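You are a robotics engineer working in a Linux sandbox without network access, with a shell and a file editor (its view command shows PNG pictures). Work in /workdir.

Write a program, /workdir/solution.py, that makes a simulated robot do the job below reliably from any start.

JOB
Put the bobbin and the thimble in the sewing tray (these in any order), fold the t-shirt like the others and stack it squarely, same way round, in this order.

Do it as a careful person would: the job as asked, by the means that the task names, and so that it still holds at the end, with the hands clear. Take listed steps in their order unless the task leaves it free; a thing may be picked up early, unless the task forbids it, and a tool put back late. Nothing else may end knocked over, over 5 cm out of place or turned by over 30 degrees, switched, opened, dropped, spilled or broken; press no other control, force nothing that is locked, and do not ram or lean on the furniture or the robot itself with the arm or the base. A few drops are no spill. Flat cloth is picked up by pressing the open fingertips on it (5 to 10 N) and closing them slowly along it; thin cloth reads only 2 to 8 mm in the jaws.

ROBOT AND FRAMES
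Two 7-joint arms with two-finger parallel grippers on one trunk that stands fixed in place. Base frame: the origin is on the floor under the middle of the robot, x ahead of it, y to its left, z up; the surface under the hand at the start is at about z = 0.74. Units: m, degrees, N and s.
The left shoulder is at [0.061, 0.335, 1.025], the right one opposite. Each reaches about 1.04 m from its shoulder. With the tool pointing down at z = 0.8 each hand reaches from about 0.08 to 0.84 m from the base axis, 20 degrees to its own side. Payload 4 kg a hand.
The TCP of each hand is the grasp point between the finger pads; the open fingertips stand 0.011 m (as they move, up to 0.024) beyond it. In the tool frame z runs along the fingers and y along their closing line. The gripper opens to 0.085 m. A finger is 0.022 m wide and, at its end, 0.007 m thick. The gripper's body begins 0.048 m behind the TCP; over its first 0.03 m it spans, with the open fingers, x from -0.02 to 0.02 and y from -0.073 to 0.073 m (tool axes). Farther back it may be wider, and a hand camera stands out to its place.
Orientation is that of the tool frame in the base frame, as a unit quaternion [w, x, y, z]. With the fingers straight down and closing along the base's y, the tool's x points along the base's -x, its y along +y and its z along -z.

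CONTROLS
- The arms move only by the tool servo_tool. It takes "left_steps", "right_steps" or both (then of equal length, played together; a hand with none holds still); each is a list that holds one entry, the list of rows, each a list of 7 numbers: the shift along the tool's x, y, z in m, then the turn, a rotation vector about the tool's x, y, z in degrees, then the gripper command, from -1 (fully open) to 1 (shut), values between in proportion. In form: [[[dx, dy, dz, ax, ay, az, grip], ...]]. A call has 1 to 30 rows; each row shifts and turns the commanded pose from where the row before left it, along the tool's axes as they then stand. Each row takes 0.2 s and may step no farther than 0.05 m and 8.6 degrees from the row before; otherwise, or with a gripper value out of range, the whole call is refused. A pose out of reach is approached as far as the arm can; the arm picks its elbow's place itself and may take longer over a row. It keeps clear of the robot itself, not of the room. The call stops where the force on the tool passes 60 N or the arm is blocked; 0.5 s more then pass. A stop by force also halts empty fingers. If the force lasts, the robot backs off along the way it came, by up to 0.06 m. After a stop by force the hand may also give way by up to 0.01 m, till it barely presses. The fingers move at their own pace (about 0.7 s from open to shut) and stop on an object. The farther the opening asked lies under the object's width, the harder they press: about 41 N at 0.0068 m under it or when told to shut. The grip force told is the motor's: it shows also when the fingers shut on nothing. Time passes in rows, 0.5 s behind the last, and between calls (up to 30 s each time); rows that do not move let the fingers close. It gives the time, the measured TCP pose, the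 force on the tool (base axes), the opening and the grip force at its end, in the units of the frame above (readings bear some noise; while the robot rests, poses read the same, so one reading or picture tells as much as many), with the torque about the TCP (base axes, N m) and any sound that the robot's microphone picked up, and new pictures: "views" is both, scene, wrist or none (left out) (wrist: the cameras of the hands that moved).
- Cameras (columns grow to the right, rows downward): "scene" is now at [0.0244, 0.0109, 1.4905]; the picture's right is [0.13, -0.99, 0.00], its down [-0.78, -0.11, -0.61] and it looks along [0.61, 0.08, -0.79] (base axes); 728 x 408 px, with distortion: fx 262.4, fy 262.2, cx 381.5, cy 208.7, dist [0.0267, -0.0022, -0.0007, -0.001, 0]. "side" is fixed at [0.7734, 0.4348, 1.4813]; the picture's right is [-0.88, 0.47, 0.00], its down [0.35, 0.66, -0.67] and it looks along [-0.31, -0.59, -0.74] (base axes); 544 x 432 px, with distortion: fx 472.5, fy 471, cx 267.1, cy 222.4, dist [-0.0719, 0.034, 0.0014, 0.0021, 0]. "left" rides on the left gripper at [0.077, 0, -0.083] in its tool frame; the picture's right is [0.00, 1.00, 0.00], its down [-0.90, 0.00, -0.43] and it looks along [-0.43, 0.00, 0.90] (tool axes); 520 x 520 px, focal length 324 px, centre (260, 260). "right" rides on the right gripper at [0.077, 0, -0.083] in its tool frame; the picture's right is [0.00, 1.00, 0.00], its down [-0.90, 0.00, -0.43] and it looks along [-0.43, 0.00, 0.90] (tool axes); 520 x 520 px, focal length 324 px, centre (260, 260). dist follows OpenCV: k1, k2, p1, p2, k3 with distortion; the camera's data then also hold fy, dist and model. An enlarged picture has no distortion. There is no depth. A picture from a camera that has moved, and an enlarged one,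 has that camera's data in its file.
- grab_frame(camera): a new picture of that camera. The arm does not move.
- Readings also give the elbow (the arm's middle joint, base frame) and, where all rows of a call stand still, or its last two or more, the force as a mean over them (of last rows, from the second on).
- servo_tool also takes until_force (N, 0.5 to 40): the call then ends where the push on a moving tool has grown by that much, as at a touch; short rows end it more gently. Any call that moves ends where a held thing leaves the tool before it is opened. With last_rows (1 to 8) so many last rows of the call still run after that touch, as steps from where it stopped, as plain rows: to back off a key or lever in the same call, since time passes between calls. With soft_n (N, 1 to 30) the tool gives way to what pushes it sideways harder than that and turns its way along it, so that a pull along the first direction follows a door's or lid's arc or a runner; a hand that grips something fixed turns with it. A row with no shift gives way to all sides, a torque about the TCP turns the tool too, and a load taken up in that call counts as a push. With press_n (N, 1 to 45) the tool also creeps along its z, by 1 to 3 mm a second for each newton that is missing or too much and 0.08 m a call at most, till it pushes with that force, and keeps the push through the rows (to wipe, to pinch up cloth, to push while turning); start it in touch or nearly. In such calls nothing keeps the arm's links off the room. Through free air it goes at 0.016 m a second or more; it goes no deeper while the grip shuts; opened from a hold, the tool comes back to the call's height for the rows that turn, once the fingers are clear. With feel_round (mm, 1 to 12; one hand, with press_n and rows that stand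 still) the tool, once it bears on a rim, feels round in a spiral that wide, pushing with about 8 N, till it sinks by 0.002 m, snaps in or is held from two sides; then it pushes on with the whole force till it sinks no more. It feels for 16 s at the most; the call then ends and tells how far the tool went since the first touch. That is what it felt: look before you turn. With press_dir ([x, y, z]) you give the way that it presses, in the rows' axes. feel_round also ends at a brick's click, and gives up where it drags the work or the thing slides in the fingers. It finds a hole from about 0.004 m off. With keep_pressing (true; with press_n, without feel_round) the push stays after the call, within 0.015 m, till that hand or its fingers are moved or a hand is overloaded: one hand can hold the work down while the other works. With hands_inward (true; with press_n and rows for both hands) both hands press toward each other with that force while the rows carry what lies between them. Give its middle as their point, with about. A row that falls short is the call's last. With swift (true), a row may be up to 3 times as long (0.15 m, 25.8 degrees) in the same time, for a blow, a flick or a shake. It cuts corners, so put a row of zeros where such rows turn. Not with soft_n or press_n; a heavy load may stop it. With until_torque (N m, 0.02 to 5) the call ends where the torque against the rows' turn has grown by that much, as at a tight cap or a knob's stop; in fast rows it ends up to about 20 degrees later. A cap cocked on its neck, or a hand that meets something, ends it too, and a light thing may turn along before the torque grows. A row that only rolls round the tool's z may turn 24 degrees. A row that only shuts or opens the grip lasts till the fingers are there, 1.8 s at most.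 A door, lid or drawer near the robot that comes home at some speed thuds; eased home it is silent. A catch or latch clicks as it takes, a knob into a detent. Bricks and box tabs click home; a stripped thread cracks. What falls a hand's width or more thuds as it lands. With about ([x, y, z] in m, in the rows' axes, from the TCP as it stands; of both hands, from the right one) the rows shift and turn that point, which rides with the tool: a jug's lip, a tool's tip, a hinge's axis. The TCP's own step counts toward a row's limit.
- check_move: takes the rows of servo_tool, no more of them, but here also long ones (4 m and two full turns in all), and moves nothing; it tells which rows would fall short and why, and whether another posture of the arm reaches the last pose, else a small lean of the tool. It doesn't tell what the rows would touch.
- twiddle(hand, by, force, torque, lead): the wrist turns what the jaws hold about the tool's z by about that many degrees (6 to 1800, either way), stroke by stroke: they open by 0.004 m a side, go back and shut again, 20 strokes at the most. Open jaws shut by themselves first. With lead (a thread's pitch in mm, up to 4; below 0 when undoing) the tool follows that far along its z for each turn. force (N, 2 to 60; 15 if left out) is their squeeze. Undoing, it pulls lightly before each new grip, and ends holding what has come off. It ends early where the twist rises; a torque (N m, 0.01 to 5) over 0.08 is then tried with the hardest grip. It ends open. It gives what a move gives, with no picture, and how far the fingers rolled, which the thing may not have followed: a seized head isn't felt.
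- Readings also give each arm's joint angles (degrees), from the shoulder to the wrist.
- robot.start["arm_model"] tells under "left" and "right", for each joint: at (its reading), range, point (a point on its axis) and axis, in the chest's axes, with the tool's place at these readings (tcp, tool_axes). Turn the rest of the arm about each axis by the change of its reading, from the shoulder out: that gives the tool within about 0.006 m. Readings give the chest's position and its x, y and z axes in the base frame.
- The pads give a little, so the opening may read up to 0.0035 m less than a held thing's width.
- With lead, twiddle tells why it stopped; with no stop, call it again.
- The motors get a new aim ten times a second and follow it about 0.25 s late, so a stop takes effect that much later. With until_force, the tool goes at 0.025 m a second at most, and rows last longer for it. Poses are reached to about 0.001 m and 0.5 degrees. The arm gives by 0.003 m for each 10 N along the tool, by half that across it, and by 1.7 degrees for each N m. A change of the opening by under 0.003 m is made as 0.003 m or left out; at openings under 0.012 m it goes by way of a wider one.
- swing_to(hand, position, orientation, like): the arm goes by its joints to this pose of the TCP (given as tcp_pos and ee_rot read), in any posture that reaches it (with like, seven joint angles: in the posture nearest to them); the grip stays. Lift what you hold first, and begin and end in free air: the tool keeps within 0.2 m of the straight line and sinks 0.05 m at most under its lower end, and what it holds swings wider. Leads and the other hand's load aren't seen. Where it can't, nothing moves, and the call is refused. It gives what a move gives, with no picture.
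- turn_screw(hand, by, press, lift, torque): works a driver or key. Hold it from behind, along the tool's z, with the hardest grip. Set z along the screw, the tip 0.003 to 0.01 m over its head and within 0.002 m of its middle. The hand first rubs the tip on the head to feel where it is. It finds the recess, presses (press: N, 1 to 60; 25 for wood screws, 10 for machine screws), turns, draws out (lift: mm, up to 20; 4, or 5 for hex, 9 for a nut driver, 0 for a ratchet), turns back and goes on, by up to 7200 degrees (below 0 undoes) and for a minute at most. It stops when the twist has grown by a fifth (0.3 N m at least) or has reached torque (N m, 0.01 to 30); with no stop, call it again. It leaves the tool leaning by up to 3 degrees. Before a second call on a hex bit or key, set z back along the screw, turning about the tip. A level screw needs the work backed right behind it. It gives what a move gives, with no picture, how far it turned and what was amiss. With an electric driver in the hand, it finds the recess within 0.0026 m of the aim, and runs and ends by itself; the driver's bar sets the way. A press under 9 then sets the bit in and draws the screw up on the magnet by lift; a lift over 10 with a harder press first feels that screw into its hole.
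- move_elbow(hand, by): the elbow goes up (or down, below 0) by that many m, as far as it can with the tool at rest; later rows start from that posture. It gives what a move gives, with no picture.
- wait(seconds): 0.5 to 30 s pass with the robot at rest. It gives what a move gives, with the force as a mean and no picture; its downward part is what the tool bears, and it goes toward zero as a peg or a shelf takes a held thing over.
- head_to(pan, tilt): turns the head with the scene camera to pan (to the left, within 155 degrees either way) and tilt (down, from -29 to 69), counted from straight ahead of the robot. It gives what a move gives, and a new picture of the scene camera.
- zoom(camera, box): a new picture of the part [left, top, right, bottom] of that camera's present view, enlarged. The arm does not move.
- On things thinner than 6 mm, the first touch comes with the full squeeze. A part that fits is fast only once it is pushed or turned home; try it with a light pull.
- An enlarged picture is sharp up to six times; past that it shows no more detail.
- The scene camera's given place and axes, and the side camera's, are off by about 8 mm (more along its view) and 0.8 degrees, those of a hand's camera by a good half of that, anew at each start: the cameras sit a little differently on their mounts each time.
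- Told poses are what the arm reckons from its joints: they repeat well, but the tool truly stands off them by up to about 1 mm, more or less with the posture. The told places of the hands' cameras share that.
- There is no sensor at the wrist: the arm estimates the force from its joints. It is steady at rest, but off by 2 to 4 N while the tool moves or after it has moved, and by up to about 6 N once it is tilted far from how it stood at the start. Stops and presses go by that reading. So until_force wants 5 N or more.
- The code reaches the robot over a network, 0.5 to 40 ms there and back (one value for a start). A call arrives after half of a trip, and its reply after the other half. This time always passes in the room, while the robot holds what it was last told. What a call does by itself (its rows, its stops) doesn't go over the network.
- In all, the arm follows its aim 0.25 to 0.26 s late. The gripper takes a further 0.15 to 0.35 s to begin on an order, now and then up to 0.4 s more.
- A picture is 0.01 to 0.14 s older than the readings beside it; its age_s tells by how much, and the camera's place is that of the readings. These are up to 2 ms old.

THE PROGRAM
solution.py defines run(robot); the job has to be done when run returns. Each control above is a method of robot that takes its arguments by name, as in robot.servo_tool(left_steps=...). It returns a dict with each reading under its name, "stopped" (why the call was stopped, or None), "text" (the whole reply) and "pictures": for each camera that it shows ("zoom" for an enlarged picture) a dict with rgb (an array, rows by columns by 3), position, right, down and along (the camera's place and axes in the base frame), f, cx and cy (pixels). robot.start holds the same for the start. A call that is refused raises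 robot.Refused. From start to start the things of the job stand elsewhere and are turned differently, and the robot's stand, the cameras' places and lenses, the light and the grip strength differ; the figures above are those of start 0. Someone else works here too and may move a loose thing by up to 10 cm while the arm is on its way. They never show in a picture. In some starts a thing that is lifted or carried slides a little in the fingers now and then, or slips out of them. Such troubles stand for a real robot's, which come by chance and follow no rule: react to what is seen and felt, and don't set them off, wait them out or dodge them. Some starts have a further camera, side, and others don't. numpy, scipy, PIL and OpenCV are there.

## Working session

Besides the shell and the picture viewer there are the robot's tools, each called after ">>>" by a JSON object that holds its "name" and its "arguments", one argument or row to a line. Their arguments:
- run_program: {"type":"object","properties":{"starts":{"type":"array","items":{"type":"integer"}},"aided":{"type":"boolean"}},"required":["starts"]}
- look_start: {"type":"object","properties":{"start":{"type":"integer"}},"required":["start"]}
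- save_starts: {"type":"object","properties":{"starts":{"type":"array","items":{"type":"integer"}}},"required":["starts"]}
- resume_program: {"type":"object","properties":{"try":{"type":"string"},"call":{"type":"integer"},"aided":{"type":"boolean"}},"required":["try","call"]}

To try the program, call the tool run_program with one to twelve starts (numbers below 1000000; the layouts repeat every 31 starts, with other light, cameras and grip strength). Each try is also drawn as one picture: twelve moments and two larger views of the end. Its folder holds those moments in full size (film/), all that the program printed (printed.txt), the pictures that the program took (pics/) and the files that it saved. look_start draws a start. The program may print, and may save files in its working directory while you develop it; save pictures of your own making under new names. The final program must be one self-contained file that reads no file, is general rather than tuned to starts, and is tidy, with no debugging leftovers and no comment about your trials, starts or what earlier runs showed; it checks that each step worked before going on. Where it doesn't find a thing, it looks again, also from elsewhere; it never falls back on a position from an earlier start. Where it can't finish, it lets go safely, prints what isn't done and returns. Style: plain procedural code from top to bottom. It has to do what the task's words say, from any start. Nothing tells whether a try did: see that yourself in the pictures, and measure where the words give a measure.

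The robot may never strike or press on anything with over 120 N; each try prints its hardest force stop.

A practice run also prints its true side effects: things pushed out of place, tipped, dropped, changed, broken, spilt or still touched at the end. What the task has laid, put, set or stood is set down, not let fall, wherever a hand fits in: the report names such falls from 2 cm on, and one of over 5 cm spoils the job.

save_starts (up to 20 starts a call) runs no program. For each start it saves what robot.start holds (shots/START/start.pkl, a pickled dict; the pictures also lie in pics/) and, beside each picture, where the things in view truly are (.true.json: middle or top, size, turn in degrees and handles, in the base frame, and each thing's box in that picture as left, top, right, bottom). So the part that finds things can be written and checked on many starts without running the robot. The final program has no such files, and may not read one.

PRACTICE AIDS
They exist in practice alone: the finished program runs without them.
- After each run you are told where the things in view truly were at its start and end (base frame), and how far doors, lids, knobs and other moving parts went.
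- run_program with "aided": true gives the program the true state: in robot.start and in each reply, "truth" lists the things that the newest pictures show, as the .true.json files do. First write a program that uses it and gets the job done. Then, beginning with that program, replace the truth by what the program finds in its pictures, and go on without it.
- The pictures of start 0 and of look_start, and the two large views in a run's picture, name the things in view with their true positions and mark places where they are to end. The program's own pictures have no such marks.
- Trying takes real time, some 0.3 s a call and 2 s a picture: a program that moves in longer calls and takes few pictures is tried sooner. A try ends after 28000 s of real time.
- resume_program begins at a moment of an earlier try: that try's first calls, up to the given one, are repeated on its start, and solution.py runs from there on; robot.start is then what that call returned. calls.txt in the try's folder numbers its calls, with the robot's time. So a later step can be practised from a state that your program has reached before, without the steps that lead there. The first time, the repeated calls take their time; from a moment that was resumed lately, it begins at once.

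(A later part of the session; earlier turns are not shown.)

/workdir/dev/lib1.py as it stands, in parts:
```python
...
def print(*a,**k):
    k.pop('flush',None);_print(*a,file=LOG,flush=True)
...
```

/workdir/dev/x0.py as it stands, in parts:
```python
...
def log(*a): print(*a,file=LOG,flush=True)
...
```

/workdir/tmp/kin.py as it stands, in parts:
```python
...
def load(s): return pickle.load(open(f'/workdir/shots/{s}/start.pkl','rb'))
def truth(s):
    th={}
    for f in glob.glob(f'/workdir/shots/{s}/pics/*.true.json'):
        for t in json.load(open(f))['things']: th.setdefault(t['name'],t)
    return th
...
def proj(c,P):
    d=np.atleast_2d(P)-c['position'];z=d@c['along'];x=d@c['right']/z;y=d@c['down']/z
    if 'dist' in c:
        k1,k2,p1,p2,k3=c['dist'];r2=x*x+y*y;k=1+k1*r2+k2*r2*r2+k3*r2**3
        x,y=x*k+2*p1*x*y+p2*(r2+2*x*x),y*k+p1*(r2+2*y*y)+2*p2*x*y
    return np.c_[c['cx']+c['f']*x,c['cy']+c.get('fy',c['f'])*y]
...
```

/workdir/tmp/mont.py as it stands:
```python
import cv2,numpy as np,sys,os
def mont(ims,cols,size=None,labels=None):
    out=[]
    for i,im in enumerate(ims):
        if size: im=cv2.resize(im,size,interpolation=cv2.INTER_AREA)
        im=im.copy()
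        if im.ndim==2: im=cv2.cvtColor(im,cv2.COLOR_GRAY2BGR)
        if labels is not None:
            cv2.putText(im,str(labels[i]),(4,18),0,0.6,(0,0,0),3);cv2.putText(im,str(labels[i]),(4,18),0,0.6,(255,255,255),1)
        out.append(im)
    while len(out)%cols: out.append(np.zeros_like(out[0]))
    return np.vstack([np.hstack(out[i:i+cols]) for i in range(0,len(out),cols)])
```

View /workdir/tmp/a.png

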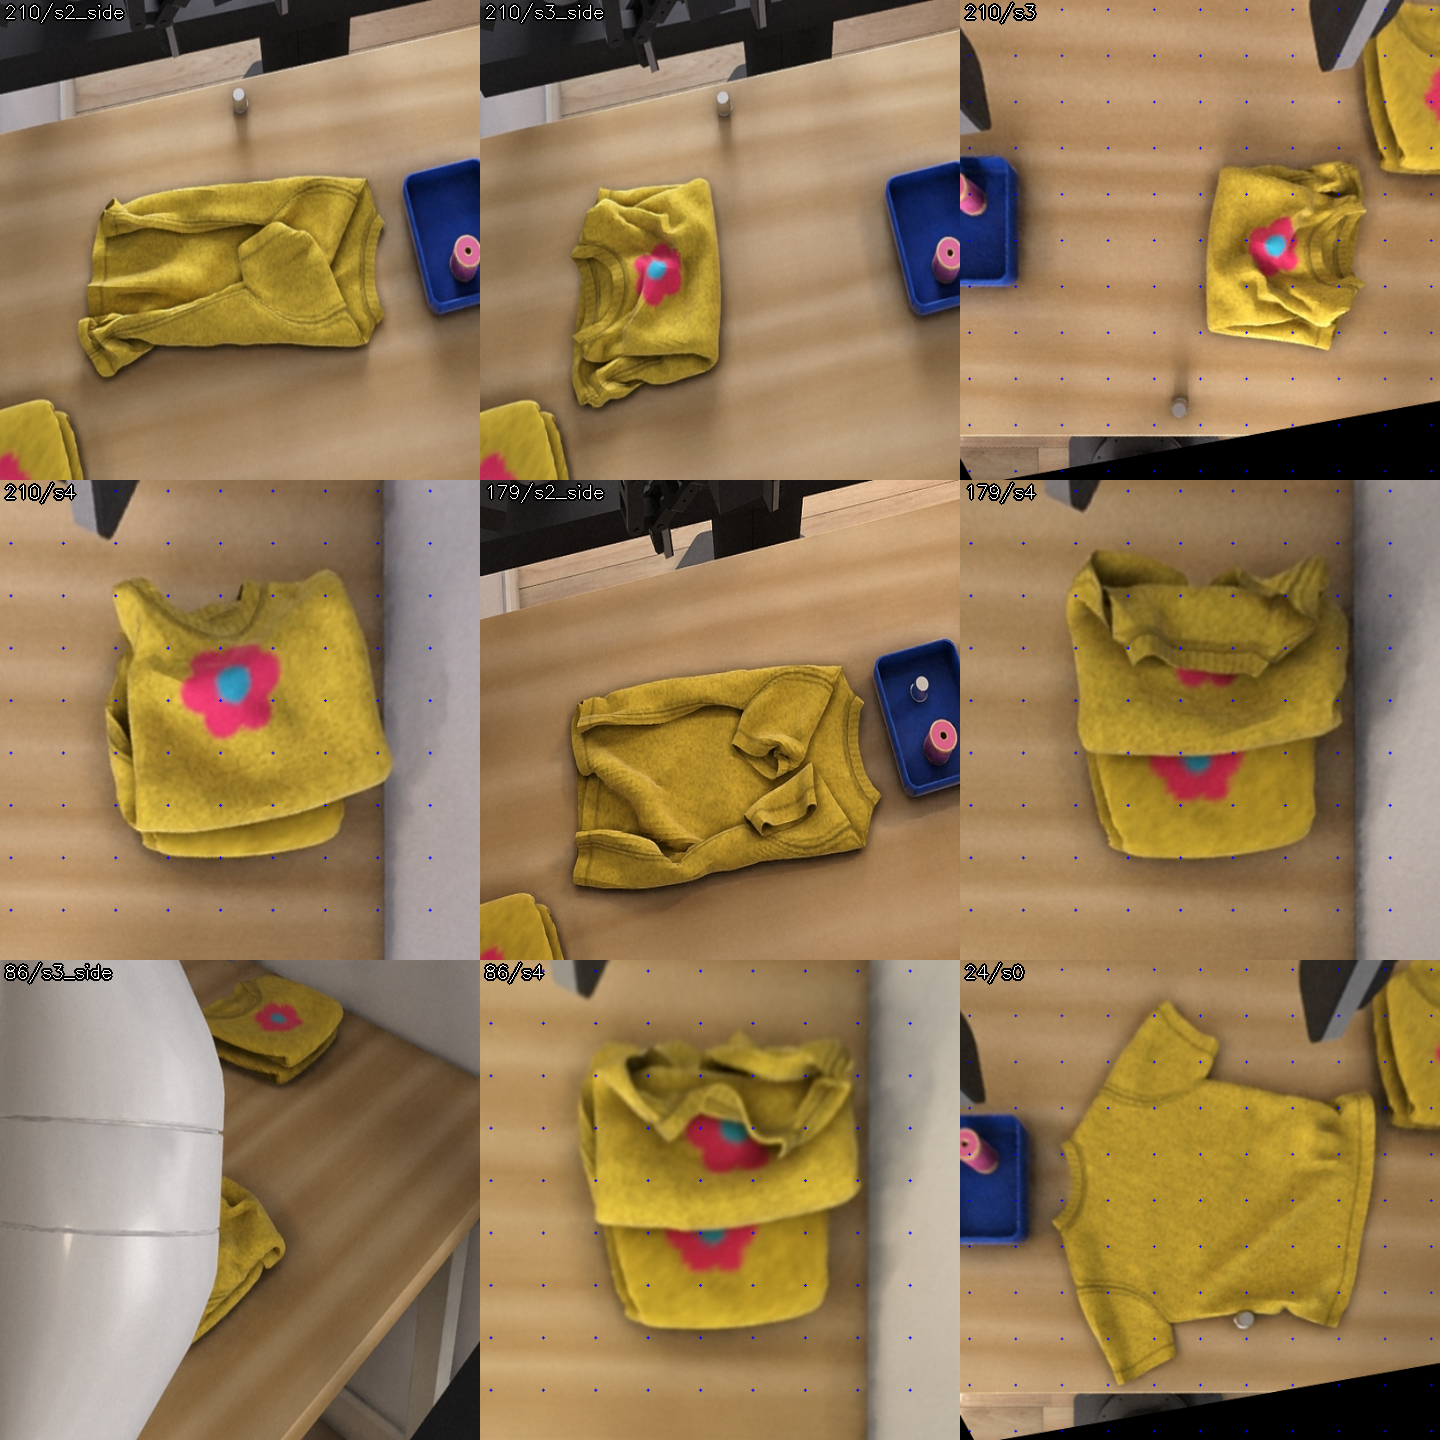

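```bash
cd /workdir; ls shots/14/pics; python3 - <<'E'
import cv2,sys,numpy as np
sys.path.insert(0,'tmp')
import kin
from mont import mont
ims=[]
for s in (14,10,22,2):
    st=kin.load(s);ims.append(st['pictures']['scene']['rgb'][...,::-1].copy());print(s,st['head pan, tilt'],st['left_tcp_pos'],st['right_tcp_pos'],st['left_elbow'],st['right_elbow'],list(st['pictures']))
print({k:(v if k!='rgb' else v.shape) for k,v in st['pictures']['scene'].items()})
print({k:(v if k!='rgb' else v.shape) for k,v in st['pictures']['right'].items()})
print(kin.truth(14))
ims=[cv2.resize(i,(728,408)) for i in ims]
cv2.imwrite('tmp/a.png',mont(ims,2,None,['14','10','22','2']))
E
grep '^end t' runs/017_start210/log.txt
```

```text
000_left.json
000_left.png
000_left.true.json
000_right.json
000_right.png
000_right.true.json
000_scene.json
000_scene.png
000_scene.true.json
000_side.json
000_side.png
000_side.true.json
14 [46.6, 56.1] [0.4504, 0.6024, 1.0892] [0.3703, 0.0665, 1.0213] [0.223, 0.3859, 1.4092] [0.1851, -0.1791, 1.397] ['scene', 'right', 'left', 'side']
10 [-19.9, 52.9] [0.5433, -0.006, 1.0652] [0.4092, -0.597, 1.0081] [0.29, 0.178, 1.3429] [0.1889, -0.3979, 1.4189] ['scene', 'right', 'left', 'side']
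22 [-28.0, 58.0] [0.4433, 0.1242, 1.068] [0.4177, -0.348, 1.0896] [0.2101, 0.332, 1.4179] [0.1559, -0.5229, 1.3869] ['scene', 'right', 'left', 'side']
2 [-25.0, 51.5] [0.3745, 0.0395, 1.0314] [0.4925, -0.3877, 1.0528] [0.1619, 0.2551, 1.4259] [0.21, -0.2579, 1.411] ['scene', 'right', 'left', 'side']
{'position': array([ 0.0184, -0.0347,  1.4918]), 'right': array([-0.4228, -0.9062,  0.    ]), 'down': array([-0.709 ,  0.3308, -0.6228]), 'along': array([ 0.5644, -0.2633, -0.7824]), 'f': 338.5, 'cx': 381.5, 'cy': 208.7, 'fy': 338.2, 'dist': array([ 0.0267, -0.0022, -0.0007, -0.001 ,  0.    ]), 'model': 'radial', 'age_s': 0.018, 'rgb': (408, 728, 3)}
{'position': array([ 0.4157, -0.3871,  1.1356]), 'right': array([ 1.5e-03,  1.0e+00, -1.0e-04]), 'down': array([ 0.9021, -0.0012,  0.4315]), 'along': array([ 4.315e-01, -7.000e-04, -9.021e-01]), 'f': 323.5, 'cx': 260.0, 'cy': 260.0, 'age_s': 0.02, 'rgb': (520, 520, 3)}
{'bobbin': {'name': 'bobbin', 'centre': [0.554, 0.23, 0.759], 'size': [0.03, 0.03, 0.038], 'yaw': -6.0, 'tilt': 0, 'foot_top_z': [0.74, 0.778], 'box': [289, 237, 306, 263]}, 'tee tray': {'name': 'tee tray', 'top': [0.474, 0.375, 0.744], 'size': [0.124, 0.094], 'yaw': -43.0}, 'thimble': {'name': 'thimble', 'centre': [0.516, 0.536, 0.751], 'size': [0.02, 0.02, 0.023], 'yaw': 171.0, 'tilt': 0, 'foot_top_z': [0.74, 0.763], 'box': [151, 339, 165, 357]}, 'baby t-shirt': {'name': 'baby t-shirt', 'centre': [0.633, 0.471, 0.763], 'corners': [[0.593, 0.368, 0.748], [0.719, 0.462, 0.742], [0.649, 0.56, 0.748], [0.541, 0.527, 0.743]], 'top_z': 0.81, 'own_corners': [[0.706, 0.475, 0.775], [0.601, 0.367, 0.742], [0.555, 0.528, 0.741], [0.708, 0.501, 0.767]], 'lies_open': 0.25, 'neck': [0.712, 0.485, 0.742], 'box': [106, 241, 222, 338]}, 'end cheek': {'name': 'end cheek', 'centre':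 [0.349, 0.738, 0.771], 'size': [0.006, 0.074, 0.054], 'yaw': 45.0, 'tilt': 0, 'foot_top_z': [0.744, 0.798]}, 'reel divider': {'name': 'reel divider', 'centre': [0.312, 0.722, 0.771], 'size': [0.006, 0.044, 0.054], 'yaw': 45.0, 'tilt': 0, 'foot_top_z': [0.744, 0.798]}, 'upright holder': {'name': 'upright holder', 'centre': [0.298, 0.709, 0.747], 'size': [0.224, 0.064, 0.014], 'yaw': 45.0, 'tilt': 0, 'foot_top_z': [0.74, 0.754]}, 'sewing tray': {'name': 'sewing tray', 'centre': [0.474, 0.375, 0.754], 'size': [0.13, 0.1, 0.028], 'yaw': -43.0, 'tilt': 0, 'foot_top_z': [0.74, 0.768], 'box': [223, 279, 293, 353]}}
end t=246 own [[0.683, -0.364, 0.782], [0.701, -0.479, 0.788], [0.646, -0.426, 0.799], [0.614, -0.408, 0.791]] neck [0.7, -0.386, 0.784] top 0.828 open 0.29
```

View /workdir/tmp/a.png

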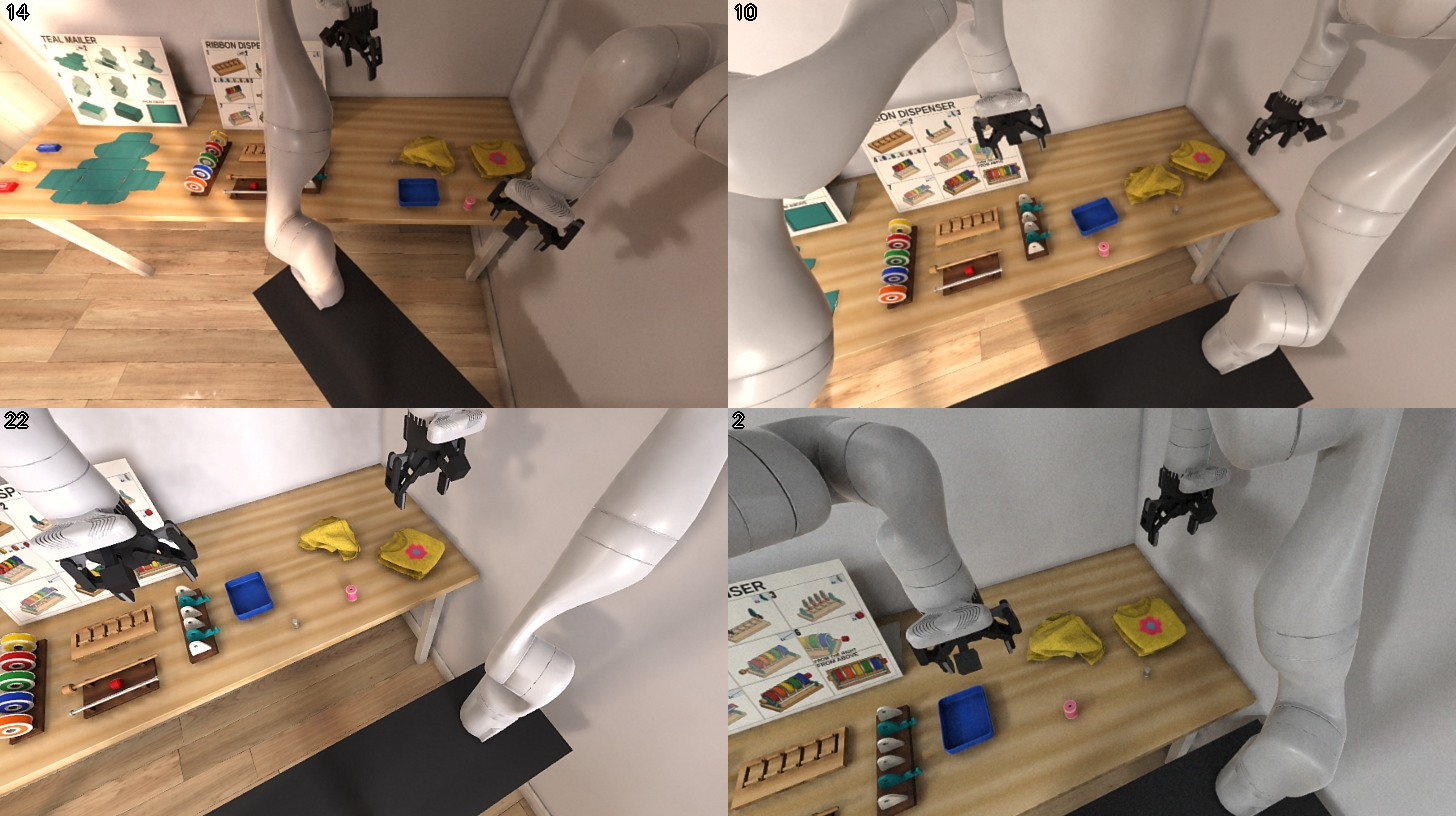

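```bash
cd /workdir; cat > tmp/t5.py <<'E'
import sys;sys.path.insert(0,'tmp')
import kin,numpy as np,cv2,os
U=lambda a:np.array([np.cos(np.radians(a)),np.sin(np.radians(a))])
S={}
for s in sorted(int(x) for x in os.listdir('shots')):
    t=kin.truth(s);st=kin.load(s)
    if 'upright holder' not in t: continue
    ho=t['upright holder'];h=np.array(ho['centre']);u=np.r_[U(ho['yaw']),0];v=np.r_[U(ho['yaw']+90),0];h[2]=0.74
    pts={'cloth':np.array(t['baby t-shirt']['centre'])+[0,0,0.02],'table':h-0.18*u-0.3*v,'table2':h+0.39*u-0.4*v,'tray':np.array(t['sewing tray']['centre'])-[0,0,0.008] if 'sewing tray' in t else None,
      'bobbin':np.array(t['bobbin']['centre']) if 'bobbin' in t else None,'thimble':np.array(t['thimble']['centre']) if 'thimble' in t else None,'wall':h+0.44*u-0.4*v+[0,0,0.1],'wall2':h+0.1*u-0.79*v+[0,0,0.08]}
    for cam in('scene','left','right'):
        c=st['pictures'][cam]
        for k,p in pts.items():
            if p is None or (p-c['position'])@c['along']<0.1: continue
            x,y=kin.proj(c,p)[0].round().astype(int);H,W=c['rgb'].shape[:2]
            if not(3<x<W-3 and 3<y<H-3): continue
            r=1 if k in('thimble','bobbin') else 3
            S.setdefault(k,[]).append(np.median(c['rgb'][y-r:y+r+1,x-r:x+r+1].reshape(-1,3),0))
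im=np.full((700,900,3),255,np.uint8)
col={'cloth':(0,200,200),'table':(0,100,160),'table2':(0,60,100),'tray':(255,0,0),'bobbin':(200,0,255),'thimble':(0,0,0),'wall':(150,150,150),'wall2':(0,180,0)}
P=lambda a,b:(int(250+a*250),int(450-b*400))
for a in np.arange(-1,2.6,0.25): cv2.line(im,P(a,-1),P(a,2),(220,220,220));cv2.putText(im,'%.2f'%a,P(a,-0.58),0,0.4,(0,0,0))
for b in np.arange(-0.6,1.2,0.1): cv2.line(im,P(-2,b),P(3,b),(220,220,220));cv2.putText(im,'%.1f'%b,P(-1,b),0,0.4,(0,0,0))
for k,v in S.items():
    v=np.array(v)+8;l=np.log(v)
    for q,x in zip(l,v): cv2.circle(im,P(q[1]-q[2],q[0]-q[1]),3,col[k],-1 if x.max()>70 else 1)
    print(k,len(v),np.percentile(v.max(1),[2,50,98]))
cv2.imwrite('tmp/a.png',im)
E
python3 tmp/t5.py
```

```text
cloth 113 [ 65.96 188.   261.76]
table 93 [117.04 179.   241.32]
table2 125 [ 35.96 162.   219.16]
tray 93 [ 94.52 132.   184.76]
bobbin 108 [118.68 210.5  260.86]
thimble 84 [100.62 139.   211.02]
wall 100 [ 42.78 200.5  263.  ]
wall2 76 [ 38.5 161.  218.5]
```

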